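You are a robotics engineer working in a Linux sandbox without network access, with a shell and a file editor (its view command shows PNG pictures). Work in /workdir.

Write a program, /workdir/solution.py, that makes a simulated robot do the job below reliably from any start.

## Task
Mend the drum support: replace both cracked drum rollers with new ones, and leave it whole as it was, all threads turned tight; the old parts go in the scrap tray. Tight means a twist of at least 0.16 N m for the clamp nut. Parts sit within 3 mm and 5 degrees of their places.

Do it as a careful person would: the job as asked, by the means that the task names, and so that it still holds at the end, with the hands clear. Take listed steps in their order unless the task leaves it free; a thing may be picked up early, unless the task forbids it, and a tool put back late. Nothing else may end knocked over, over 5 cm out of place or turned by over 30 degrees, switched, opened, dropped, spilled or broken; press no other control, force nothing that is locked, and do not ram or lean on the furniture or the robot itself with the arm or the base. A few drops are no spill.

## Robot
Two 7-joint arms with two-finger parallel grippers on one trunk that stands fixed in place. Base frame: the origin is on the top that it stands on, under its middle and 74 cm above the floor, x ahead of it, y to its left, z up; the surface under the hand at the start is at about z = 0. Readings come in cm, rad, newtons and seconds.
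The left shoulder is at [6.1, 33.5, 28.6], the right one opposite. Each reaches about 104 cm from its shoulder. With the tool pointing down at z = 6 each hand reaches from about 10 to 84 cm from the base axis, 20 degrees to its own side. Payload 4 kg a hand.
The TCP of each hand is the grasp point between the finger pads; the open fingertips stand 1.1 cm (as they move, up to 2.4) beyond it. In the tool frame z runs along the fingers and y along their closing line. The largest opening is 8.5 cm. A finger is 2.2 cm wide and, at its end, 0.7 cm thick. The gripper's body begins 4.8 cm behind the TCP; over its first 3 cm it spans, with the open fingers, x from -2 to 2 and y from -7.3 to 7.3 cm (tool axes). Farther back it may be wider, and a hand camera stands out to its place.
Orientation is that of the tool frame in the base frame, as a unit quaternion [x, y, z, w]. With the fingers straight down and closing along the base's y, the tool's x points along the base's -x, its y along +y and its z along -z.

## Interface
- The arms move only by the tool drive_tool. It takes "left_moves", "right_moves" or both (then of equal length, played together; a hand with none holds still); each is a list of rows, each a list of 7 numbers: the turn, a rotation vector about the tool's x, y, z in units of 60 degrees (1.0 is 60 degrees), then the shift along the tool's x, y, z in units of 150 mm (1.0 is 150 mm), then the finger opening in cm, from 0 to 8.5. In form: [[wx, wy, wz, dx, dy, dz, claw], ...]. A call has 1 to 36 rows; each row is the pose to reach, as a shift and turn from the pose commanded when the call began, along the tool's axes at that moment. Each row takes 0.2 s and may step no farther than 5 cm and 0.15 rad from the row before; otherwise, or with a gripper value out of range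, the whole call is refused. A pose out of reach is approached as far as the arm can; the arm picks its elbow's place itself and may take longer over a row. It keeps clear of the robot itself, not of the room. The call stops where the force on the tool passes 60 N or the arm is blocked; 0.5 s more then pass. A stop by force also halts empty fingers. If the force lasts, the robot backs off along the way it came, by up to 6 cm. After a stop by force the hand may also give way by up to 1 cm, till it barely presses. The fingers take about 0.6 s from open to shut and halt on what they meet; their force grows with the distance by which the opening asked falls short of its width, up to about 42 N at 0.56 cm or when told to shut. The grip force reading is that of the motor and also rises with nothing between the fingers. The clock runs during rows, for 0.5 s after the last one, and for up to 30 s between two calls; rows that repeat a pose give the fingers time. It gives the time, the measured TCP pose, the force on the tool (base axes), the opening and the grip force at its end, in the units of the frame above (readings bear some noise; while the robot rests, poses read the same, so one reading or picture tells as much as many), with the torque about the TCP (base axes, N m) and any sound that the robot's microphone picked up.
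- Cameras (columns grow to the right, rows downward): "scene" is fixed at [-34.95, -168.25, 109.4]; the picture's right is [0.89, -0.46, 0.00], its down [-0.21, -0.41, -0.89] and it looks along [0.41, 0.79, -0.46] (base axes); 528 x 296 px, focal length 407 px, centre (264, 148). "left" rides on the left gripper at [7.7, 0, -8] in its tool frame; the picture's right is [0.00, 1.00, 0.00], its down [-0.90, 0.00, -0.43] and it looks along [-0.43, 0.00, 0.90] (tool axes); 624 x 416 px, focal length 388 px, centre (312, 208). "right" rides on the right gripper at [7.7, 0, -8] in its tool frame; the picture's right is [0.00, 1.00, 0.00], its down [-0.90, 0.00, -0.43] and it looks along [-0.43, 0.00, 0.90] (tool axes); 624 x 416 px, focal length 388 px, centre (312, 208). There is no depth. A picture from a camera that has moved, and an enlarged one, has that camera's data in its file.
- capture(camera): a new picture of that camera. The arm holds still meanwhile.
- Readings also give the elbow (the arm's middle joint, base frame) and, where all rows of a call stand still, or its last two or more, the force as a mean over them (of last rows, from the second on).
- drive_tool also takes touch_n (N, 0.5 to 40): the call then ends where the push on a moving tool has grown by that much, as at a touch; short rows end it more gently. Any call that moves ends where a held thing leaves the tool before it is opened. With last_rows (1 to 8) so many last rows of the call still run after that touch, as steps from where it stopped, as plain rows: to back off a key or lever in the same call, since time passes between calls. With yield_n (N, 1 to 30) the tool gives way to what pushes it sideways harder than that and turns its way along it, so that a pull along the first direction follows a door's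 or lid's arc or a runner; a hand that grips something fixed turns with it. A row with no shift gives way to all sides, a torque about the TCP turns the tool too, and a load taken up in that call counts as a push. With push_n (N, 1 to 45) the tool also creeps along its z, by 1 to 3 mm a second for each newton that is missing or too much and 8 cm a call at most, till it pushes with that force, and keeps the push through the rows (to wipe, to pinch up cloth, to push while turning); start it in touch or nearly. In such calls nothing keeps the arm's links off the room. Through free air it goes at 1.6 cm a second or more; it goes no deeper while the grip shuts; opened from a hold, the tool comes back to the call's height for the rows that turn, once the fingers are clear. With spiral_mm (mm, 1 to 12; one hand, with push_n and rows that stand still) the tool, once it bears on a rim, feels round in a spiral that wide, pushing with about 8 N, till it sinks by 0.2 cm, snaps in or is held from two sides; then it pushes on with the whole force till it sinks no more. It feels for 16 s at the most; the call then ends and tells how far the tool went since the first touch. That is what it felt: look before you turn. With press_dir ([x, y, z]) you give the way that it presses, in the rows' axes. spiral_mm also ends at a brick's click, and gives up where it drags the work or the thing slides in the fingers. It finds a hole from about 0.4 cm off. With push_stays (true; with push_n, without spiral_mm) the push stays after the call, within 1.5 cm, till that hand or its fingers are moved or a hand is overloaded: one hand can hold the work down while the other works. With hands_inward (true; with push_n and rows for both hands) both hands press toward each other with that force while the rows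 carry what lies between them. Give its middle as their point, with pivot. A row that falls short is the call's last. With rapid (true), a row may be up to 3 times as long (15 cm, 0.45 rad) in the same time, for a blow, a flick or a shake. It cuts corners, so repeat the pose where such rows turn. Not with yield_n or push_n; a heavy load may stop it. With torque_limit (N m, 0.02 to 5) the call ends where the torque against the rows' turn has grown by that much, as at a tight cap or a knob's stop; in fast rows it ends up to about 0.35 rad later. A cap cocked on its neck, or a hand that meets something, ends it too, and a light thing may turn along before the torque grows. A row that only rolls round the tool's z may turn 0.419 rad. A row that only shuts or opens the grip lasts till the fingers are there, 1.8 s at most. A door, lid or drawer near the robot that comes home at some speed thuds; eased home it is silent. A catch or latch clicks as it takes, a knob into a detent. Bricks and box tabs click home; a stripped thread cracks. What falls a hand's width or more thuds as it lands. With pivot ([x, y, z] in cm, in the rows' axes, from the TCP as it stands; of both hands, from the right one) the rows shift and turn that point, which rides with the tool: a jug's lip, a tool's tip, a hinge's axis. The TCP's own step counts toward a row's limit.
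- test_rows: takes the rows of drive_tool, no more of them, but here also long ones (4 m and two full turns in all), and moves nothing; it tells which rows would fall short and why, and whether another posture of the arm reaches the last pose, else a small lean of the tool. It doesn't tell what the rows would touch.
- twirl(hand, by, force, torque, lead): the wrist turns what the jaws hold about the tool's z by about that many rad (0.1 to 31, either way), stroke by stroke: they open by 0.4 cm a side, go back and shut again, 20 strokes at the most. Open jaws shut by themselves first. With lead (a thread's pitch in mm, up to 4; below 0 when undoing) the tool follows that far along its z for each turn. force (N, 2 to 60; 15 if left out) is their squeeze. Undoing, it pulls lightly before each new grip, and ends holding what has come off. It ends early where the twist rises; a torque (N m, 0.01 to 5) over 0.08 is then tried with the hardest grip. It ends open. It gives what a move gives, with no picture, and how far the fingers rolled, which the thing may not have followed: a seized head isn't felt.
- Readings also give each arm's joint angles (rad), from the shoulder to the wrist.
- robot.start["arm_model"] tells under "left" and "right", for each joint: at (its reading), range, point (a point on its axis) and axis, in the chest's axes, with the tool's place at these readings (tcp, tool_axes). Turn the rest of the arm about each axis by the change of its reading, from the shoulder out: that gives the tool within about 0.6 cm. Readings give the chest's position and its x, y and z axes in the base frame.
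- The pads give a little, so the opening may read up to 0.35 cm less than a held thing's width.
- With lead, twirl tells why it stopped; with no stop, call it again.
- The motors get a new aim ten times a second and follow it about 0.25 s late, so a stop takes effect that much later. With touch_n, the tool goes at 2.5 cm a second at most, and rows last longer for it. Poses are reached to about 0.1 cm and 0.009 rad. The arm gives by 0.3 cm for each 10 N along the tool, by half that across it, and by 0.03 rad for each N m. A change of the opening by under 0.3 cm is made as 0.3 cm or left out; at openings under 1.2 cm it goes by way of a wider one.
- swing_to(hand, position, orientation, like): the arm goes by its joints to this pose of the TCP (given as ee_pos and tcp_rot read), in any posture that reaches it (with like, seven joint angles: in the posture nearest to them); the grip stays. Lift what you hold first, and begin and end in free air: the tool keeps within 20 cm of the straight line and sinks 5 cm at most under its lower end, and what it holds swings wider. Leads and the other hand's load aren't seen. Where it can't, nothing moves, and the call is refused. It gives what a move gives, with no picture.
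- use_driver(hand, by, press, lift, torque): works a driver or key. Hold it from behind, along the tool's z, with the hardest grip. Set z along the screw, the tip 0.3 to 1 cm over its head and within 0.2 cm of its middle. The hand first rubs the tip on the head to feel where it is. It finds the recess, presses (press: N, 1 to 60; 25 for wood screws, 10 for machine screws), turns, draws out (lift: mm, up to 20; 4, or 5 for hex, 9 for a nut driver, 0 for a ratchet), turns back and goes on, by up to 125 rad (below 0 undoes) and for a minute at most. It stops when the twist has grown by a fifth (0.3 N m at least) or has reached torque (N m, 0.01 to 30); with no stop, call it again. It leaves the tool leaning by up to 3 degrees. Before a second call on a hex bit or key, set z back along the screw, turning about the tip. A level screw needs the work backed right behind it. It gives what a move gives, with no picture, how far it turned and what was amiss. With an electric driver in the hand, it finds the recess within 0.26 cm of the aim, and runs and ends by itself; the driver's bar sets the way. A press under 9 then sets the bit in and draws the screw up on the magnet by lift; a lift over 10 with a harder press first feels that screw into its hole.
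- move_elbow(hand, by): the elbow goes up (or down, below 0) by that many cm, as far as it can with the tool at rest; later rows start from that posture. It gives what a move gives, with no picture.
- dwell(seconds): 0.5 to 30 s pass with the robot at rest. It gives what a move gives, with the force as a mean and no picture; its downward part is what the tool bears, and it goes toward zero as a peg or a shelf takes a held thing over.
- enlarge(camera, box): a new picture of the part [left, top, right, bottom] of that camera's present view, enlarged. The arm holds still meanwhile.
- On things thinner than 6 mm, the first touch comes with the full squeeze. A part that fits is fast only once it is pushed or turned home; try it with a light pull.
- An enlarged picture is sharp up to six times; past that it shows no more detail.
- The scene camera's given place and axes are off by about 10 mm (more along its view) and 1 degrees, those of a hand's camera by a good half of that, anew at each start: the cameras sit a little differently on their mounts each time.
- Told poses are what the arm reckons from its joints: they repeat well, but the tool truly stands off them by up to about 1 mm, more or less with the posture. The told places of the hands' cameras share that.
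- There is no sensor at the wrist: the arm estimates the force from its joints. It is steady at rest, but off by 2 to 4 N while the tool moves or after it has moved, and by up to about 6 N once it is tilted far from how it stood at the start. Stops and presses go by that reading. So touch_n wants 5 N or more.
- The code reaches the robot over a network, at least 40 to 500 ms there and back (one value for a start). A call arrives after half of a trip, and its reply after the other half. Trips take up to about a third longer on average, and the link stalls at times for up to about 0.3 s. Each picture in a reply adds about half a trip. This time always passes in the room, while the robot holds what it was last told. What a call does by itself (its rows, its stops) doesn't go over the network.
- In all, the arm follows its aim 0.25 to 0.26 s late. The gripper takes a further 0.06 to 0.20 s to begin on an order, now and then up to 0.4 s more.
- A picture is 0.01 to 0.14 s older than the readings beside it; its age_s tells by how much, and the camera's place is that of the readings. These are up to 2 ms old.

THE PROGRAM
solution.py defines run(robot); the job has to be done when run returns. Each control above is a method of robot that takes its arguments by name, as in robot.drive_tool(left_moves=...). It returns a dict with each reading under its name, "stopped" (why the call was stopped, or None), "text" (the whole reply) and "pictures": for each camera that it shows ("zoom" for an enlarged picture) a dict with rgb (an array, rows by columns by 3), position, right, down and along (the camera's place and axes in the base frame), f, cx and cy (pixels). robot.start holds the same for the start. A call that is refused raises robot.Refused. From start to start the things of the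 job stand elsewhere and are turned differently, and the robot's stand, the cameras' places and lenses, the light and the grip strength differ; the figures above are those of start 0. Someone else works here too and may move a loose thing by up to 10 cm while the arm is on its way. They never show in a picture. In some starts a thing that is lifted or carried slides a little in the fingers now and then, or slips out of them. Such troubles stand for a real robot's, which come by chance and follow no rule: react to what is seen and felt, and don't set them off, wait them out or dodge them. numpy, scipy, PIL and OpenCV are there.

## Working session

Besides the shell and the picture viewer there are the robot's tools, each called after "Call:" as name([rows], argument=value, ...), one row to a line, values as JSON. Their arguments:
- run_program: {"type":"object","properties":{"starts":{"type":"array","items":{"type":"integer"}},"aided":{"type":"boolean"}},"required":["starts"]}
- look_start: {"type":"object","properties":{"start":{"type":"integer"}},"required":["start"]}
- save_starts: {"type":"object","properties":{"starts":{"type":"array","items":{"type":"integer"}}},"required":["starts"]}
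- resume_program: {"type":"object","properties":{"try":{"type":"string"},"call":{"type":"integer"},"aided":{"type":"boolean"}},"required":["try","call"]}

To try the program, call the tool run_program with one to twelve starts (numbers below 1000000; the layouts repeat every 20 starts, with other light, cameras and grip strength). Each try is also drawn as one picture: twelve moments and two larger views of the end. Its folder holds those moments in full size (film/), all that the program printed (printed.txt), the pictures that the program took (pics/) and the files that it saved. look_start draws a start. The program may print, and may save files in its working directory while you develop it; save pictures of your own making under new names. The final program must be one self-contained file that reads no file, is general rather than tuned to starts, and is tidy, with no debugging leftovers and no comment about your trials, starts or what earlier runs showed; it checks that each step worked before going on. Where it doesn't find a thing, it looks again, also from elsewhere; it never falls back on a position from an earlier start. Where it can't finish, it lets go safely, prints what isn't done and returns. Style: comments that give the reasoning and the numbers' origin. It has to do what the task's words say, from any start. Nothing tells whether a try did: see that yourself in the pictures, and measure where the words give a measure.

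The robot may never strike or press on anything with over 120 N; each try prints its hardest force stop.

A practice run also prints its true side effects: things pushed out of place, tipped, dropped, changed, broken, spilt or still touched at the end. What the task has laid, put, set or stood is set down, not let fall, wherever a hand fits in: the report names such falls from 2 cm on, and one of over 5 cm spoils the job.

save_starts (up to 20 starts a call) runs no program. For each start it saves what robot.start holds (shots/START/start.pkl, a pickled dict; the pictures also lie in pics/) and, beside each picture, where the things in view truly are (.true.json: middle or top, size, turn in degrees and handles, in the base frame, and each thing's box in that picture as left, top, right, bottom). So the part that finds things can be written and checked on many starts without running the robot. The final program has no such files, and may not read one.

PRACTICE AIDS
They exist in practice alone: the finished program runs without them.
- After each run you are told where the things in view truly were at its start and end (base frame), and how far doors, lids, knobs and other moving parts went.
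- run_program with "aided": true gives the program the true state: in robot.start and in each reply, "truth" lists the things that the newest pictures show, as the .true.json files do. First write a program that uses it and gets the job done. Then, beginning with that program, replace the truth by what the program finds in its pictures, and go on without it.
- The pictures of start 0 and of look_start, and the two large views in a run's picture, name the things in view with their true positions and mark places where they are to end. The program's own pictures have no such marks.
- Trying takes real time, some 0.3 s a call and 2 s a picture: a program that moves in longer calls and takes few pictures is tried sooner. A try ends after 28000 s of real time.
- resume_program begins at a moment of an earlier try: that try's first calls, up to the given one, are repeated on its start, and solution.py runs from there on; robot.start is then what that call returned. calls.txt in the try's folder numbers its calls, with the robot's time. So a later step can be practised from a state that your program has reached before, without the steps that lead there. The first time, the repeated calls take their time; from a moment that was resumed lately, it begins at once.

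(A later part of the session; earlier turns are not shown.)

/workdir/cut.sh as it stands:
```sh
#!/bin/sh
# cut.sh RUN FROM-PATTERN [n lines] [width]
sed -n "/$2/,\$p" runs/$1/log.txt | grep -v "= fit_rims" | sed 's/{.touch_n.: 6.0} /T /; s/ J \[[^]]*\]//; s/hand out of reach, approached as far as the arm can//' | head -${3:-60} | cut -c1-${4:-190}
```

```bash
cd /workdir && cat src/e_job.py
```

```text
# ----------------------------------------------------------------------------------------- the job

ASIDE, SCRAP, FIT = "aside", "scrap", "fit"
MOST_SLIDE = 0.6        # of a part's height: the pads overlap its side by that much
MOST_LEAN = 32          # the camera, lowered that far, is still 1 cm above the TCP
TOPPLE_LEAN = 50        # from -32 to this turns a nut well past the 62 at which it topples
# Views of a stud for the calibration: height, turn, shift ahead and shift sideways.  The turns
# tell the camera's place from the stud's, and the heights and shifts its tilt from its place.
NEAR_VIEWS = ((22, 40, 0, 0), (16, 40, 0, 0), (16, 130, 0, 0), (16, 220, 0, 0), (16, 305, 0, 0),
              (20, 130, 0, 6), (20, 130, 0, -6), (20, 40, 5, 0), (17, 40, -4, 0))
FAR_VIEWS = ((16, 40, 0, 0), (16, 130, 0, 0), (16, 40, -5, 0))
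# A search covers 25 cm round each of these (u, n): together, the table within the arms' reach.
SEARCH_PLACES = ((0, -18), (-27, -12), (27, -12), (0, 3), (32, 10), (-30, 10))


def grip_point(part, foot, yaw, lean=0.0):
    """Where the TCP goes to hold the part, with its foot here."""
    kind, axes = part.kind, tool_axes(yaw, lean)
    # A leaning finger's corner reaches 1.0 below the middle, too low for a nut on its head.
    middle = foot + (1.2 if part.tilt == 180 else kind.height / 2) * UP
    return (middle - (kind.grip - kind.height / 2) * axes[:, 2]
            + (BAR_OFFSET if kind is BAR else 0) * axes[:, 0])


def level_lean(part, yaw, lean):
    """The lean that brings the part level, with a proper face up, if it is gripped in this pose."""
    tilt = np.copysign(part.tilt, np.cos(np.radians(yaw - part.heading)))
    return nearest_turn(lean - tilt, 0, 360 if part.kind is NUT else 180)


def hole_offset(kind, yaw):
    """From a part's middle to its hole; of the bar's two, to the one under the camera."""
    return (AXLE_U[0] if kind is BAR else 0) * level_vector(yaw)


class Job:
    def __init__(self, robot):
        self.robot = robot
        self.arms = [Arm(robot, "right"), Arm(robot, "left")]
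        self.working = None     # the arm that is over the table; the other one is parked
        self.table = None
        self.doubts = []        # what may be amiss, though the job went on

    # ---- getting about

    def park(self, arm):
        """Up beside its own shoulder: clear of the work and of the other arm."""
        spot = np.array([29.0, arm.sign * 49.6, 38.0])
        if arm.part:        # up first, as far as it gets: the bar sticks far out
            with suppress(Stuck):
                self.route(arm, at_height(arm.aim, SURVEY_Z), arm.yaw, arm.lean)
        self.route(arm, spot, arm.yaw_at(spot, 40), 0.0)
        if arm.twisted:
            arm.untwist()

    def travel(self, arm, target, yaw, lean=0.0):
        """Bring this arm to the target, or to the travel height above it."""
        if self.working not in (arm, None):
            self.park(self.working)
        self.working = arm
        target = at_height(target, max(target[2], TRAVEL_Z))
        with suppress(Stuck):
            self.route(arm, target, yaw, lean)
            if not arm.flipped:
                return
        if arm.twisted:
            self.park(arm)
        self.route(arm, target, yaw, lean)

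    def route(self, arm, target, yaw, lean):
        """Low places near the leaflet are entered and left from the front, without turning."""
        def front_of(point):
            n = self.table.place(point)[1] if self.table else 0
            return point - n * self.table.n if n > 7 and point[2] < SURVEY_Z - 1 else None

        arm.rise()
        if norm(target - arm.aim) > 4 or abs(yaw - arm.yaw) > 20:
            if arm.twisted:
                arm.raise_elbow()
            if front_of(arm.aim) is not None:
                arm.go(front_of(arm.aim))
            if front_of(target) is not None:
                arm.go(front_of(target), yaw, lean)
        arm.go(target, yaw, lean)

    def look_round(self, point, turns=(25, 80, 135, 190, 245, 300), back=0.0):
        """Views all round from high above the point, by the arm that reaches it best.
        With `back`, the hand stands off by that much and looks at the point from all sides."""
        arm = min(self.arms, key=lambda arm: arm.strain(at_height(point, SURVEY_Z)))
        arm.opening = 8.5
        for turn in turns:
            spot = at_height(point - back * level_vector(arm.yaw_at(point, turn)), SURVEY_Z)
            spot[0] = max(spot[0], 28.0)        # clear of the arms' columns
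            while arm.strain(spot) > 0.95:
                spot = spot + at_height(arm.shoulder - spot, 0) * 0.05
            with suppress(Trouble):             # a view from as far as the arm got serves too
                self.travel(arm, spot, arm.yaw_at(spot, turn))
            yield arm.look()

    # ---- finding things

    def find_support(self):
        """Roughly, as the cameras aren't calibrated yet.  The hands stay above the leaflet."""
        def views():
            yield from first
            for spot in ((35, -12), (35, 12), (55, -20), (55, 20)):
                yield from self.look_round(np.array([*spot, 0.0]), (25, 115, 205, 295))

        first = [View(arm, self.robot.start["pictures"][arm.side]) for arm in self.arms]
        for arm in self.arms:
            arm.go(at_height(arm.aim, max(arm.aim[2], SURVEY_Z)))
            self.park(arm)
        studs = next(filter(None, map(find_studs, views())), None)
        if studs is None:
            raise Trouble("the support is not to be seen")
        self.table = Table(studs)

    def calibrate(self, arm):
        """Fit the camera's mounting and the studs' places to views of the studs' tips.

        Each arm keeps its own figures, so its own errors cancel when it goes to what it saw."""
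        rough = np.array([self.table.point(u, 0, TIP_Z) for u in AXLE_U])
        arm.studs, sightings = rough, []

        def misses(x):
            tips = [at_height(xy, TIP_Z) for xy in x[6:].reshape(2, 2)]
            return np.array([(view.pixels(tips[axle], x[:6]) - pixel) * pixel_size
                             for view, axle, pixel, pixel_size in sightings])

        def solve():
            # A sighting is good to 0.3 mm; the mounting is off by about 7 mm and 0.01 rad.
            start = np.r_[np.zeros(6), rough[:, :2].ravel()]
            spread = np.r_[[0.7] * 3, [0.01] * 3, [3.0] * 4]
            x = least_squares(lambda x: np.r_[misses(x).ravel() / 0.03, (x - start) / spread],
                              start, loss="soft_l1", f_scale=2.0, x_scale=spread).x
            arm.mount = x[:6]
            arm.studs = np.array([at_height(xy, TIP_Z) for xy in x[6:].reshape(2, 2)])
            return np.linalg.norm(misses(x), axis=1)

        near = int(np.argmin([arm.strain(stud) for stud in rough]))
        for axle, poses in ((near, NEAR_VIEWS), (1 - near, FAR_VIEWS)):
            for z, turn, ahead, sideways in poses:
                stud = arm.studs[axle]
                yaw = arm.yaw_at(stud, turn)
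                shift = ahead * level_vector(yaw) + sideways * level_vector(yaw + 90)
                tcp = at_height(stud, z) + shift
                if arm.strain(tcp) > 1:
                    continue
                self.travel(arm, tcp, yaw)
                view = arm.look(stud, 4.5)
                for nut in find_round(view, NUT, at_height(stud, NUT.seat), 3.0)[:1]:
                    tip, _ = fit_rims(view, at_height(nut, TIP_Z), STUD_RIMS, 1.0)
                    pixel_size = norm(tip - view.eye()) / view.focal
                    sightings.append((view, axle, view.pixels(tip), pixel_size))
                    solve()
        if len(sightings) < 5 or (solve() < 0.1).sum() < 5:
            raise Trouble(f"the {arm.side} camera could not be calibrated")

        # A touch of the shut fingers on the tip ties the arm's heights to the support's.
        stud, fingertip = arm.studs[near], hand_boxes(0)[0, 1, 2]
        arm.opening = 0.0
        self.travel(arm, stud, arm.yaw_at(stud, 40))
        if not arm.feel(stud + (fingertip - 2) * UP):
            raise Trouble("the stud is not where it was seen")
        arm.table = arm.position[2] - TIP_Z - fingertip
        arm.aim = arm.aim - arm.table * UP
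        arm.rise()
        arm.set_fingers(8.5)
        solve()

    def survey(self):
        """Calibrate both hands, map the table, and find the tray and the new rollers."""
        views = []
        for arm, u in zip(self.arms, (-18, 22)):
            views += self.look_round(self.table.point(u, -3))
            self.calibrate(arm)
            self.table = Table(arm.studs)
        table = self.table
        further = [(0, -18), (40, 0), (0, 8), (-35, -10), (30, -22)]
        while True:
            table.map_out(views)
            table.tray, table.tray_heading, share = find_slab(
                views, "red", TRAY_SIZE, table.origin, 55)
            rollers = self.new_rollers(views)
            if share > 0.7 and len(rollers) == 2:
                break
            if not further:
                raise Trouble("the scrap tray or a new roller is not to be seen")
            views += self.look_round(table.point(*further.pop(0)))

        table.parts = [Part(kind, axle, table.point(u, 0, kind.seat), True)
                       for kind in (NUT, SPACER, OLD_ROLLER) for axle, u in enumerate(AXLE_U)]
        table.parts.append(Part(BAR, None, table.point(0, 0, BAR.seat), True, heading_of(table.u)))
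        table.parts += [Part(NEW_ROLLER, axle, at, False)
                        for axle, at in enumerate(sorted(rollers, key=table.place))]

    def new_rollers(self, views):
        """The two blue hubs that most views agree on.  Those printed on the leaflet lie above
        the table, so no two views put them at the same place."""
        seen = [at for view in views
                for at in find_round(view, NEW_ROLLER, at_height(view.tcp, 0), 50)]
        rollers = []
        while seen and len(rollers) < 2:
            group = max(([b for b in seen if norm(a - b) < 1.5] for a in seen), key=len)
            middle = np.median(group, 0)
            if len(group) > 1 and self.table.leaflet[self.table.cell(middle)] < 5:
                rollers.append(middle)
            seen = [at for at in seen if norm(at - middle) > 4]
        return rollers

    def sight(self, view, part, span):
        """Look in this view for a part that lies loose.  Notes where it is, if it shows."""
        kind, around = part.kind, part.at
        if kind is BAR:
            size = (BAR_LENGTH, 2 * BAR.radius, BAR.height)
            middle, heading, share = find_slab([view], "orange", size, around, span)
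            if share < 0.6:
                return False
            top = middle + BAR.height * UP
            a, b = (fit_rims(view, top + u * level_vector(heading), BAR.rims)[0] for u in AXLE_U)
            if abs(norm(b - a) - np.ptp(AXLE_U)) < 0.3:     # its holes tell the place more finely
                middle, heading = (a + b) / 2 - BAR.height * UP, heading_of(b - a)
            part.at, part.heading = middle, nearest_turn(heading, part.heading, 180)
            return True
        for at in sorted(find_round(view, kind, around, span), key=lambda at: norm(at - around)):
            if not self.table.taken(part, at):
                top, clarity = fit_rims(view, at + kind.height * UP, kind.rims)
                if clarity > CLEAR:
                    part.at = top - kind.height * UP
                    return True
        return False

    def make_out(self, part, point):
        """Look at the point from all sides.  Returns the middle, tilt and heading of the part,
        if it shows near there in whatever pose, or else None."""
        kind, table = part.kind, self.table
        views = list(self.look_round(point, back=10))
        places = [place for place in cross_rays(views, kind, at_height(point, 3), 25)
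                  if table.leaflet[table.cell(place)] < 5]
        if kind is BAR:
            for a, b in itertools.permutations(places, 2):
                span = b - a
                if abs(norm(span) - BAR_LENGTH) < 1.5 and span @ level_vector(part.heading) >= 0:
                    dip = -np.degrees(np.arcsin(span[2] / norm(span)))
                    return (a + b) / 2, dip if abs(dip) > 4 else 0.0, heading_of(span)
            return None
        best, best_margin = None, 0.0
        for place in [place for place in places if not table.taken(part, place)][:6]:
            showing = [view for view in views if view.shows(place[None])[0]]
            score, *pose = fit_outline(showing or views, kind, place)
            # Parts score about 0.5 or more, look-alikes under 0.4; a stud is as pale as a spacer.
            at_stud = any(level_distance(pose[0], stud) < 1.5 for stud in self.working.studs)
            margin = score - (0.55 if at_stud and kind is SPACER else 0.425)
            if margin > best_margin:
                best, best_margin = pose, margin
        return best

    def search(self, part):
        """Find a part that is not where it was: round that place, then all over the table.
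        It may lie on its side, on top of something, or back on its axle."""
        kind, table = part.kind, self.table
        for point in (part.at, *(table.point(*place) for place in SEARCH_PLACES)):
            pose = self.make_out(part, point)
            if pose and level_distance(pose[0], point) > 8:     # seen from one side only, so far
                pose = self.make_out(part, pose[0])
            if pose:
                break
        else:
            raise Trouble(f"the {kind.name} is not to be seen")
        middle, part.tilt, part.heading = pose
        part.at = middle - kind.height / 2 * UP
        part.suspect = kind is NUT      # its black collar doesn't show against its black head
        seat = self.seat(self.working, part)
        part.fitted = level_distance(part.at, seat) < 0.7 and not (kind is BAR and part.tilt)
        if part.fitted:     # round its stud it can only be upright, whatever its outline suggests
            rest, part.tilt = seat[2], 0.0
        else:
            rest = table.floor(part, middle) + kind.stand(part.tilt) - kind.height / 2
        # Heights are seen to 0.4 only, and a bright top makes a spacer or a roller look up to 1 cm
        # higher.  So a part that is no farther than that above a known surface lies on it.
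        if part.at[2] - rest < (0.6 if kind in (NUT, BAR) else 1.4):
            part.at = at_height(part.at, rest)

    # ---- choosing how to hold a part

    def seat(self, arm, part):
        """Where the part's foot belongs on the support."""
        studs = arm.studs if part.kind is BAR else arm.studs[[part.axle]]
        return at_height(studs.mean(0), part.kind.seat)

    def grips(self, arm, part, foot, heading, leans=(0,), opening=None):
        """The hand's poses that hold the part at this place, as (cost, TCP, yaw, lean).

        The cost grows as the arm nears the end of its reach and the hand nears other things.
< truncated lines 295-447 >
...  if arm.play([pose(9.3), pose(8.6, side), *rub, pose(10, side), *dip]):
                arm.adopt_pose()
        self.doubts.append("a thrust washer was not to be seen on its seat")

    def unscrew(self, nut):
        """Turn the nut off its stud and lift it.  One that rests loose on the start of its
        thread jams when it is turned further back, but comes off with a light pull."""
        loose = nut.at[2] > THREAD_START - 0.4
        for _ in range(3):
            arm, tcp = self.approach(nut, ASIDE)
            if arm.feel(tcp) and arm.position[2] > tcp[2] + 0.3:
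                continue
            if loose:
                arm.set_fingers(0.0)
                if not arm.drive(tcp + 1.2 * UP, step=0.2, touch_n=2 * TOUCH):
                    return self.lift(arm, nut, arm.position - NUT.grip * UP)
                arm.release()
                arm.go(tcp)
            for _ in range(5):      # a call makes 2.5 turns at most
                outcome = arm.twirl(by=-20, lead=-PITCH, force=40)
                if "come off" in outcome:
                    arm.opening = 0.0
                    return self.lift(arm, nut, arm.position - NUT.grip * UP)
                if "too hard" in outcome:
                    break
            loose = True
        raise Trouble("a clamp nut does not come off")

    def set_down(self, arm, foot, yaw, lean):
        """Lower the held part till it stands, and let go.  Not if it meets something higher up
        than a slide in the fingers would explain.  One that lay on its side comes down on its
        edge, well past the point of tipping flat."""
        part = arm.part
        tcp = foot + part.kind.stand(lean - arm.level) * UP - tool_axes(yaw, lean) @ arm.hold
        self.travel(arm, tcp, yaw, lean)
        highest = tcp[2] + max(0.9, MOST_SLIDE * part.kind.height)
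        stands = arm.feel(tcp - 1.5 * UP) and arm.position[2] < highest
        if stands:
            part.at = at_height(arm.position + arm.axes @ arm.hold, foot[2])
            part.heading = arm.yaw + arm.spin
            arm.release()
        arm.rise()
        return stands

    def set_aside(self, arm, part, goal):
        """Lay the part on a bare spot, from which the arm that suits its goal can take it."""
        table = self.table
        onward = FIT if goal == ASIDE else goal
        taker = min(self.arms, key=lambda other: self.goal_strain(other, part, onward))
        u = 0 if part.kind is BAR else AXLE_U[part.axle]
        wish = table.point(2 * u, -14) if goal == ASIDE else table.point(u, -18)

        def strain(spot):
            return max(hand.strain(spot + part.kind.grip * UP) for hand in (arm, taker))

        for _ in range(6):
            spot = table.free_spot(part, wish, strain)
            with suppress(Stuck):
                if self.set_down(arm, spot, *self.best_pose(arm, spot, heading_of(table.u))):
                    return
            table.bare[table.cell(disc(spot, 2.0))] = False
        raise Trouble(f"the {part.kind.name} could not be set down")

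    def watch_tray(self, arm):
        """A view from right above the tray, which may have been moved.  Notes where it stands."""
        table = self.table
        for attempt in range(6):
            sides = sorted(arm.yaws_along(table.tray, table.tray_heading + 90),
                           key=lambda yaw: abs(yaw - arm.yaw_at(table.tray, 100)))
            self.travel(arm, table.tray, sides[attempt // 2 % 2])
            view, before = arm.look(), table.tray
            middle, heading, share = find_slab([view], "red", TRAY_SIZE, before, 14)
            # From this close the fingers and the held roller hide much of it.
            if share > 0.15:
                table.tray, table.tray_heading = middle, heading
            if share > 0.25 and norm(middle - before) < 1.0:
                return view
        raise Trouble("the scrap tray is not to be seen")

    def scrapped(self, view):
        """The old rollers that this view shows inside the tray."""
        table = self.table
        return [at for at in find_round(view, OLD_ROLLER, at_height(table.tray, TRAY_FLOOR), 9)
                if table.in_tray(at)]

    def scrap(self, arm, part):
        """Stand the roller in the emptier end of the tray.  Returns whether it is seen there."""
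        table = self.table
        others = [other for other in table.parts
                  if other.kind is OLD_ROLLER and other is not part and not other.fitted]
        for _ in range(4):
            view = self.watch_tray(arm)
            middle, along = at_height(table.tray, TRAY_FLOOR), level_vector(table.tray_heading)
            # 4.2 off the middle leaves 2 cm or more between the rollers and at the tray's ends.
            taken, free = sorted((middle - 4.2 * along, middle + 4.2 * along),
                                 key=lambda end: view.share("red", disc(end + 1.5 * UP, 2.5)))
            for other in others:
                other.at = taken
            # The fingers let go by opening to 7.3 only.
            if self.set_down(arm, free, *self.best_pose(arm, free, opening=7.3)):
                arm.opening = 8.5
                count = len(self.scrapped(self.watch_tray(arm)))
                return count > len(others) or table.in_tray(part.at)
        raise Trouble("the cracked roller could not be set down in the tray")

    def hole_in_hand(self, arm):
        """From the TCP to the top of the held part's hole.

        The part may have slid, sideways or down.  The slanting view shows both as a shift, and
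        the size of its circles tells which.  The bar's hole is seen from straight above."""
        kind = arm.part.kind
        top = arm.position + arm.axes @ arm.hold + kind.height / 2 * UP + hole_offset(kind, arm.yaw)
        view = arm.look(top, max(kind.radius, 1.8) + 0.5)
        seen, clarity = fit_rims(view, top, kind.rims, 1.0, pinched=kind is not BAR)
        if kind is not BAR and (norm(seen - top) > 0.2 or clarity < CLEAR):
            seen, clarity = max((fit_rims(view, top - slide * UP, kind.rims, pinched=True)
                                 for slide in np.arange(-0.5, MOST_SLIDE * kind.height, 0.05)),
                                key=lambda fit: fit[1])
        if clarity < CLEAR:
            return top - arm.position
        arm.hold = arm.hold + (seen - top) @ arm.axes
        return seen - arm.position

    def slip_over(self, arm, seated, yaw):
        """Lower the held part over its stud till the TCP is here.  Returns whether it got there.

        The hole has under 1 mm of play and the arm lands within 1 mm, so the part may catch on the
        stud's tip or on the axle's shoulder.  Then a push helps, or feeling round."""
        self.travel(arm, seated, yaw)
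        # A catch holds it up by 1 cm or more; its height in the hand is known to 0.3.
        tcp, caught = seated, seated[2] + 0.45
        for groping in ({}, {"spiral_mm": 4}, {"spiral_mm": 4}, {"spiral_mm": 4}):
            touched = arm.feel(tcp - 0.8 * UP)
            if arm.position[2] > caught:
                arm.drive(arm.aim, rest=2, push_n=10, **groping)
                tcp = at_height(arm.aim, seated[2])
            if level_distance(arm.position, seated) > 0.65:     # it would sink beside the stud
                break
            if touched and arm.position[2] < caught:
                return True
        return False

    def fit(self, arm, part):
        """Put the part on its axle, and let go only once it is down on its seat.
        Returns whether it is then seen in place."""
        kind, foot = part.kind, self.seat(arm, part)
        yaw, _ = self.best_pose(arm, foot, heading_of(arm.studs[1] - arm.studs[0]))
        rest = THREAD_START if kind is NUT else kind.seat
        hole = at_height(foot + hole_offset(kind, yaw), rest + kind.height)
        self.travel(arm, foot - tool_axes(yaw) @ arm.hold, yaw)
        for _ in range(2):
            if self.slip_over(arm, hole - self.hole_in_hand(arm), yaw):
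                break
            arm.rise()
        else:
            return False
        arm.release()
        part.at, part.fitted, part.heading = foot, True, yaw + arm.spin
        fast = kind is not NUT or self.tighten(arm, part)
        arm.opening = 8.5 if kind is NUT else arm.opening
        arm.rise()
        if fast and self.shows_seated(arm, part):
            return True
        print(f"the {kind.name} is not seen fast on its seat; looking for it")
        self.search(part)
        return kind is not NUT and part.fitted and part.at[2] == kind.seat

    def tighten(self, arm, nut):
        """Run the nut down from the start of its thread.  Returns whether it has got tight."""
        stud = arm.studs[nut.axle]
        arm.go(at_height(stud, THREAD_START + NUT.grip + 0.1), arm.yaw_at(stud, 40))
        return any("torque asked" in arm.twirl(by=16, lead=PITCH, force=20, torque=TIGHT)
                   for _ in range(4))       # 2.5 turns each

    def shows_seated(self, arm, part):
        """Whether the part's rims show where they belong.  In the slanting view, a nut that has
        jammed 0.3 above the bar is 0.17 off; the other parts have 0.1 of play besides."""
        kind = part.kind
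        top = self.seat(arm, part) + kind.height * UP + hole_offset(kind, arm.yaw)
        seen, clarity = fit_rims(arm.look(top, kind.radius + 2), top, kind.rims, 1.0)
        return clarity > CLEAR and norm(seen - top) < (0.17 if kind is NUT else 0.27)

    def width_at_top(self, nut):
        """The shut fingers find the nut's top, and a pinch 0.3 below that meets either its head
        or its collar.  Returns the width there, or 0 if the nut doesn't lie flat in its place."""
        arm, tcp = self.approach(nut, ASIDE) or (None, None)
        if arm is None:
            return 0.0
        arm.opening = 0.0
        arm.feel(tcp)
        top, width = arm.position, 0.0
        if abs(top[2] - hand_boxes(0)[0, 1, 2] - NUT.height) < 0.45:
            arm.go(top + 0.7 * UP)
            arm.set_fingers(NUT.opening)
            arm.feel(top - 0.3 * UP)
            arm.set_fingers(1.2)
            width = arm.width
            arm.set_fingers(NUT.opening)
        arm.rise()
        return width

    def check_face(self, arm, nut):
        """Note which way up a nut lies that this arm has just set down."""
        width = 0.0 if arm.toppling else self.width_at_top(nut)
        if width > 2.05:        # between the collar's 1.7 and the head's 2.4 across its flutes
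            nut.suspect = False
        elif width > 1.4:
            nut.tilt = 180.0
        else:
            self.search(nut)

    def bring(self, part, goal):
        """Take the part to its goal.  If the hand can't get it there as it holds it, the part is
        set down and gripped afresh.  A nut on its head takes two such steps to turn over."""
        for _ in range(12):
            try:
                screwed = part.kind is NUT and part.fitted
                arm = self.unscrew(part) if screwed else self.pick(part, goal)
                upright = not arm.level and not part.suspect
                if goal != ASIDE and upright and self.goal_strain(arm, part, goal) <= 1:
                    if (self.fit if goal == FIT else self.scrap)(arm, part):
                        return
                if arm.part:
                    self.set_aside(arm, part, goal)
                    if part.suspect:
                        self.check_face(arm, part)
                    if goal == ASIDE and not part.suspect:
                        return
            except Slipped as slip:
                print(f"{slip}; looking for it")
                self.trace_fall(self.working, part)
        raise Trouble(f"the {part.kind.name} does not get to its place")

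    def trace_fall(self, arm, part):
        """Note where a part has got to that left the fingers.  One that was still round its
        stud can only have slid back down, but a nut may stop anywhere on its thread."""
        arm.set_fingers(8.5)
        foot = arm.position + arm.axes @ arm.hold - part.kind.height / 2 * UP
        seat = self.seat(arm, part)
        part.fitted = level_distance(foot, seat) < 0.7 and foot[2] < TIP_Z + 0.5
        part.at = seat if part.fitted else at_height(foot, 0)
        part.heading = arm.yaw + arm.spin
        if not part.fitted or part.kind is NUT:
            self.search(part)

    # ---- the whole

    def look_over(self):
        """From high above: the bar and both nuts are on, and both old rollers are in the tray."""
        table, arm = self.table, self.arms[0]
        spot = table.point(-14, -8, SURVEY_Z)
        arm.opening = 8.5
        self.travel(arm, spot, nearest_turn(heading_of(table.n), arm.yaw_at(spot, 150)))
        whole = binned = False
        for view in itertools.chain([arm.look()], self.look_round(spot)):
            whole = whole or find_studs(view) is not None
            binned = binned or len(self.scrapped(view)) == 2
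            if whole and binned:
                return
        raise Trouble("an old roller is not in the tray" if whole else "the support is not whole")

    def steps(self):
        """The job as (what, how), in order."""
        def handle(kind, axle, goal):
            return lambda: self.bring(
                next(p for p in self.table.parts if p.kind is kind and p.axle == axle), goal)

        steps = [("find the support", self.find_support), ("survey the table", self.survey)]
        for verb, kind, goal in (
                ("take off", NUT, ASIDE), ("take off", BAR, ASIDE), ("take off", SPACER, ASIDE),
                ("scrap", OLD_ROLLER, SCRAP), ("fit", NEW_ROLLER, FIT), ("refit", SPACER, FIT),
                ("refit", BAR, FIT), ("refit and tighten", NUT, FIT)):
            for axle, side in [(None, "")] if kind is BAR else [(0, "right "), (1, "left ")]:
                steps.append((f"{verb} the {side}{kind.name}", handle(kind, axle, goal)))
        return steps + [("look the work over", self.look_over)]

    def withdraw(self):
        """Set down what a hand still holds, and take the hands clear."""
        arm = self.working
        if arm and arm.part:
            self.set_aside(arm, arm.part, ASIDE)
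        if arm:
            self.park(arm)


def run(robot):
    job = Job(robot)
    steps = job.steps()
    try:
        while steps:
            steps[0][1]()
            steps.pop(0)
    except Exception as trouble:        # whatever it was, no part is to stay in a hand
        print(f"Stopped: {trouble}.  Not done: {'; '.join(what for what, _ in steps)}.")
        try:
            job.withdraw()
        except (Trouble, robot.Refused) as trouble:
            print(f"The hands could not be taken clear: {trouble}.")
    else:
        print("Both rollers are replaced, the nuts are tight and the old rollers are in the tray.")
    for doubt in job.doubts:
        print(f"Not sure to be whole: {doubt}.")
```

```bash
cd /workdir && sed -n 290,450p src/e_job.py
```

```text
    def grips(self, arm, part, foot, heading, leans=(0,), opening=None):
        """The hand's poses that hold the part at this place, as (cost, TCP, yaw, lean).

        The cost grows as the arm nears the end of its reach and the hand nears other things.
        A gap of under 1 cm outweighs all else; leaning and turning the wrist cost little."""
        kind = part.kind
        points = self.table.obstacles(but=part)
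        apart = level_distance(points, foot)
        points = points[(points[:, 2] > foot[2] + 0.2) & (apart > kind.radius) & (apart < 28)]
        if kind is BAR or part.tilt % 180:
            yaws = arm.yaws_along(foot, heading)
        else:
            yaws = [arm.yaw_at(foot, turn) for turn in range(25, 320, 10)]
        for lean, yaw in itertools.product(leans, yaws):
            tcp = grip_point(part, foot, yaw, lean)
            strain, turn = arm.strain(tcp, yaw, lean), arm.turn_at(foot, yaw)
            # The wrist bends by 117 at most, so it can't lean steeply away from the shoulder.
            least, most = TURNS if lean <= MOST_LEAN else (70, 270)
            if strain <= 1 and least <= turn <= most:
                gap = clearance(points, tcp, yaw, lean, opening or kind.opening)
                crowding = 6 * max(0, 1.0 - gap) + 0.2 * max(0, 2.5 - gap)
                askew = abs(level_lean(part, yaw, lean)) / 40
                yield strain + crowding + askew + abs(turn - 45) / 2000, tcp, yaw, lean

    def destination(self, arm, part, goal):
        return self.seat(arm, part) if goal == FIT else self.table.tray

    def goal_strain(self, arm, part, goal):
        if goal == ASIDE:
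            return 0.0
        spare = 0.2 if goal == SCRAP else 0.0       # for the two ends of the tray
        return arm.strain(self.destination(arm, part, goal) + part.kind.grip * UP) + spare

    def foot_of(self, arm, part):
        return at_height(self.seat(arm, part), part.at[2]) if part.fitted else part.at

    def plan_pick(self, part, goal):
        """The best arm and pose.  One that can't go on to the goal costs a second handling."""
        # Leaning gets round obstacles and reaches farther, but only a roller is tall enough.
        leans = (0,)
        if part.tilt == 180:
            leans = (-MOST_LEAN,)
        elif part.tilt or part.kind.height > 2 and not part.fitted:
            leans = range(-MOST_LEAN, MOST_LEAN + 1, 8)
        options = []
        for arm in self.arms:
            heading = heading_of(arm.studs[1] - arm.studs[0]) if part.fitted else part.heading
            onward = self.goal_strain(arm, part, goal)
            foot = self.foot_of(arm, part)
            for cost, tcp, yaw, lean in self.grips(arm, part, foot, heading, leans):
                direct = onward <= 1 and level_lean(part, yaw, lean) == 0
                if part.kind is BAR and goal == FIT:    # it goes back with its ends as they were
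                    turn = arm.turn_at(self.table.origin, yaw + heading_of(self.table.u) - heading)
                    direct = direct and TURNS[0] + 2 <= turn <= TURNS[1] - 2
                options.append((cost + (onward if direct else 2.5), arm, tcp, yaw, lean))
        if not options:
            raise Trouble(f"neither hand reaches the {part.kind.name}")
        return min(options, key=lambda option: option[0])[1:]

    def best_pose(self, arm, foot, heading=0.0, opening=None):
        """The yaw and the lean for putting the held part here, as level as the hand can."""
        lean = TOPPLE_LEAN if arm.toppling else float(np.clip(arm.level, -MOST_LEAN, MOST_LEAN))
        options = list(self.grips(arm, arm.part, foot, heading, (lean,), opening))
        if not options:
            raise Trouble(f"the {arm.side} hand does not reach {np.round(foot, 1)}")

        def cost(option):       # the bar keeps its ends as they were, if the wrist allows
            swapped = abs(nearest_turn(option[2] + arm.spin - heading, 0)) > 90
            return option[0] + 2 * (swapped and arm.part.kind is BAR)

        return min(options, key=cost)[2:]

    # ---- handling

    def approach(self, part, goal):
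        """Bring a hand over the part.  Returns the arm and the TCP for the grip, or None if the
        part turns out to lie elsewhere."""
        arm, tcp, yaw, lean = self.plan_pick(part, goal)
        if part.flat:
            before = part.at
            if part.kind is BAR:    # seen from its side, both of its holes show
                sides = arm.yaws_along(before, part.heading + 90)
                self.travel(arm, before, min(sides, key=lambda side: abs(side - yaw)))
            else:
                self.travel(arm, tcp, yaw, lean)
            if not self.sight(arm.look(), part, 13):
                self.search(part)
            if norm(part.at - before) > 1.5 or not part.flat:
                return None
            if part.kind is BAR:
                yaw = nearest_turn(part.heading, yaw, 180)
            tcp = grip_point(part, part.at, yaw, lean)
        arm.opening = part.kind.opening
        self.travel(arm, tcp, yaw, lean)
        return arm, tcp

    def lies_ready(self, arm, part, tcp):
        """A last look, with the fingertips 0.8 above a loose part's top.  It may have been moved
        while the hand came down, and a finger that lands on its edge would flip it."""
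        if arm.feel(tcp + 2.1 * UP):
            return False
        top = part.at + part.kind.height * UP + hole_offset(part.kind, arm.yaw)
        return fit_rims(arm.look(), top, part.kind.rims)[1] > CLEAR

    def pick(self, part, goal):
        """Take the part and lift it."""
        kind, doubts = part.kind, 0
        for _ in range(8):
            arm, tcp = self.approach(part, goal) or (None, None)
            if arm is None:
                continue
            # If it keeps showing from above but not from close by, it is too dark there.
            if not part.flat or doubts > 2 or self.lies_ready(arm, part, tcp):
                arm.feel(tcp)
                if arm.position[2] < tcp[2] + 0.3:
                    arm.set_fingers(0.0)
                    if abs(arm.width - 2 * kind.radius) < 0.4:      # the pads give by 0.35
                        return self.lift(arm, part, self.foot_of(arm, part))
                    arm.set_fingers(kind.opening)
            arm.rise()
            doubts += 1
            if not part.flat or doubts > 1:
                self.search(part)
        raise Trouble(f"the {kind.name} could not be gripped")

    def lift(self, arm, part, foot):
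        """The fingers have centred the part between them; note how it sits, and go up."""
        middle = foot + part.kind.height / 2 * UP
        arm.part, arm.hold = part, (middle - arm.position) @ arm.axes * (1, 0, 1)
        arm.level, arm.spin = level_lean(part, arm.yaw, arm.lean), part.heading - arm.yaw
        if part.fitted and part.kind is OLD_ROLLER:
            self.leave_washer(arm, foot)
        part.fitted, part.tilt = False, 0.0
        arm.rise()
        return arm

    def leave_washer(self, arm, seat):
        """The thin washer can cling to the roller's hub.  So it is looked for on its seat while
        the roller is still round the stud, and stripped off there, where it can only slide back."""
        near_half = seat + 0.95 * CIRCLE[CIRCLE @ level_vector(arm.yaw) < 0]

        def pose(z, side=0, press=0.0):
            """With the roller's foot at this height, swung toward one finger and pressed on."""
            swing = Rotation.from_euler("x", -7 * side, degrees=True).as_matrix()
            axes = tool_axes(arm.yaw) @ swing
            foot = at_height(seat, z) + press * side * level_vector(arm.yaw + 90)
            return foot - OLD_ROLLER.grip * axes[:, 2], axes

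        for side in (0, *(1, -1) * 10):
            arm.drive(pose(TIP_Z - 0.7)[0], step=1.0)
            if arm.look().colour("brass", near_half).mean() > 0.5:
                return
            # Aslant, only the washer rubs up the thin stud; 2 cm of give press it with 23 N.
            rub = [pose(z, side, 2.0) for z in np.arange(8.6, 10.9, 0.1) if side]
            # Then down onto the thick axle, as the washer may hang askew on its shoulder.
            dip = [pose(z) for z in (10.2, 10.2, 9, 8, 7, 6.5, 6.5)]
            if arm.play([pose(9.3), pose(8.6, side), *rub, pose(10, side), *dip]):
                arm.adopt_pose()
        self.doubts.append("a thrust washer was not to be seen on its seat")
```

```bash
cd /workdir && ./cut.sh 052_start97 "48.43, -4.18, 0.0\] fitted" 70 210
```

```text
 FOUND clamp nut0@[48.43, -4.18, 0.0] fitted False tilt 0 head 0 TRUE [48.3, -4.2, 0.8]t0y17.0
 > pick  clamp nut0@[48.43, -4.18, 0.0] aside
  = plan_pick  clamp nut0@[48.43, -4.18, 0.0] aside -> (right,[48.43, -4.18, 2.7],-10.29,0)
  #225 drive r  t 681.0 p [51.22, -8.67, 23.38] F [-0.5, -0.7, 0.8] w 8.51 
  #226 drive r  t 684.4 p [48.45, -4.23, 15.98] F [-0.6, -1.3, 0.1] w 8.51 
  #227 V85 nut[48.3, -4.2, 0.8]t0
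  = sight  V85 clamp nut0@[48.27, -4.15, 0.0] 13 -> True
  #228 drive r  t 685.9 p [48.33, -4.27, 15.97] F [0.1, -0.1, 0.5] w 4.61 
   #229 drive r T t 693.1 p [48.29, -4.29, 4.72] F [-0.1, -1.3, 0.8] w 4.61 
   #230 V86 nut[48.3, -4.2, 0.8]t0
  = lies_ready  right clamp nut0@[48.27, -4.15, 0.0] [48.27, -4.15, 2.7] -> True
  #231 drive r T t 694.8 p [48.34, -4.24, 4.14] F [-0.8, -0.6, 2.6] w 4.61 ['TOUCH']
  #232 drive r T t 695.9 p [48.34, -4.24, 4.14] F [-1.1, -1.2, 2.2] w 4.61 ['TOUCH']
  #233 drive r  t 698.9 p [48.37, -4.25, 16.05] F [0.0, -0.3, -0.3] w 4.61 
  = plan_pick  clamp nut0@[48.27, -4.15, 0.0] aside -> (right,[48.27, -4.15, 2.7],-10.17,0)
  #234 drive r  t 699.8 p [48.32, -4.16, 15.99] F [0.7, -0.6, 0.6] w 4.61 
  #235 V87 nut[48.3, -4.2, 0.8]t0
  = sight  V87 clamp nut0@[48.26, -4.15, 0.0] 13 -> True
  #236 drive r  t 700.8 p [48.33, -4.17, 16.0] F [0.6, -0.6, 0.5] w 4.61 
   #237 drive r T t 708.0 p [48.25, -4.2, 4.78] F [-0.8, -1.2, 1.0] w 4.61 
   #238 V88 nut[48.3, -4.2, 0.8]t0
  = lies_ready  right clamp nut0@[48.26, -4.15, 0.0] [48.26, -4.15, 2.7] -> True
  #239 drive r T t 709.8 p [48.26, -4.09, 4.17] F [-1.0, -1.0, 2.2] w 4.61 ['TOUCH']
  #240 drive r T t 710.9 p [48.26, -4.11, 4.17] F [-1.5, -0.4, 2.0] w 4.61 ['TOUCH']
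  #241 drive r  t 713.9 p [48.27, -4.19, 16.0] F [-0.5, -1.0, 0.9] w 4.61 
  > search  clamp nut0@[48.26, -4.15, 0.0]
    #242 drive r  t 715.8 p [38.37, -6.07, 34.0] F [-0.2, -0.8, 0.6] w 8.51 
    #243 V89
    #244 drive r  t 718.0 p [41.16, 2.83, 33.96] F [0.5, -2.0, 1.1] w 8.51 
    #245 V90
    #246 drive r  t 720.4 p [50.0, 5.61, 33.99] F [0.1, -1.1, 0.7] w 8.51 
    #247 V91
    #248 drive r  t 722.8 p [57.33, 0.01, 33.99] F [-1.1, -0.5, 1.0] w 8.51 
    #249 V92
    #250 drive r  t 725.3 p [56.94, -9.33, 34.02] F [-0.9, -0.4, 1.4] w 8.51 
    #251 V93
    #252 drive r  t 727.7 p [49.07, -14.22, 33.97] F [-0.1, -0.1, 0.6] w 8.51 
    #253 V94
    = fit_outline (V89,V90,V91,V92,V93,V94) clamp nut [48.31, -4.15, 1.0] -> (0.62,[48.31, -4.15, 0.85],0,0)
    = fit_outline (V89,V90,V91,V92,V93,V94) clamp nut [59.0, -18.35, 0.25] -> (0.10,[59.45, -18.5, 0.55],50,270)
    = fit_outline (V89,V90,V91,V92,V93,V94) clamp nut [46.73, -19.27, 3.5] -> (0.21,[46.73, -19.72, 2.75],0,0)
    = fit_outline (V89,V91,V92) clamp nut [53.66, -30.21, 1.5] -> (0.24,[53.66, -29.76, 1.95],50,270)
    = fit_outline (V89,V90,V91,V92,V93,V94) clamp nut [64.23, 5.03, 1.5] -> (0.12,[64.68, 5.33, 1.5],0,0)
    = fit_outline (V89,V90,V91,V92,V94) clamp nut [62.93, -18.35, 0.25] -> (0.15,[63.38, -18.8, 0.7],0,0)
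   = make_out  clamp nut0@[48.26, -4.15, 0.0] [48.26, -4.15, 0.0] -> ([48.31, -4.15, 0.85],0,0)
  FOUND clamp nut0@[48.31, -4.15, 0.0] fitted False tilt 0 head 0 TRUE [48.3, -4.2, 0.8]t0y17.0
  = plan_pick  clamp nut0@[48.31, -4.15, 0.0] aside -> (right,[48.31, -4.15, 2.7],-10.19,0)
  #254 drive r  t 744.4 p [48.69, -8.28, 23.38] F [-0.1, -0.8, 1.1] w 8.51 
  #255 drive r  t 747.8 p [48.3, -4.22, 16.0] F [-0.3, -1.1, 1.0] w 8.51 
  #256 V95
  = sight  V95 clamp nut0@[48.27, -4.18, 0.0] 13 -> True
  #257 drive r  t 749.2 p [48.31, -4.22, 15.98] F [0.0, -0.9, 1.0] w 4.61 
   #258 drive r T t 756.4 p [48.29, -4.27, 4.76] F [0.0, -0.2, 0.9] w 4.61 
   #259 V96 nut[48.3, -4.2, 0.8]t0
  = lies_ready  right clamp nut0@[48.27, -4.18, 0.0] [48.27, -4.18, 2.7] -> True
  #260 drive r T t 758.0 p [48.21, -4.25, 4.14] F [-0.6, -1.0, 1.8] w 4.61 ['TOUCH']
  #261 drive r T t 759.2 p [48.28, -4.2, 4.14] F [-0.3, -0.4, 1.3] w 4.61 ['TOUCH']
  #262 drive r  t 762.3 p [48.31, -4.33, 15.98] F [-0.6, -1.0, 0.5] w 4.61 
  > search  clamp nut0@[48.27, -4.18, 0.0]
    #263 drive r  t 764.3 p [38.36, -6.15, 34.02] F [-0.1, -1.0, 0.9] w 8.51 
    #264 drive r  t 765.1 p [38.46, -5.82, 34.0] F [-1.2, -0.7, 1.4] w 8.51 
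    #265 V97
    #266 move_ r {'by': 30} t 767.2 p [38.45, -5.81, 34.02] F [0.3, -0.4, 1.2] w 8.51 ['right : row 1']
    #267 drive r  t 769.3 p [41.26, 2.94, 33.99] F [-1.3, -0.7, 0.7] w 8.51 
    #268 V98
    #269 drive r  t 771.7 p [50.08, 5.77, 34.02] F [0.1, -1.4, 1.2] w 8.51 
    #270 V99
    #271 drive r  t 774.1 p [57.41, 0.03, 34.02] F [-1.1, -0.1, 0.5] w 8.51 
    #272 V100
    #273 drive r  t 776.7 p [57.04, -9.17, 34.07] F [-0.5, -0.4, 0.6] w 8.51 
```

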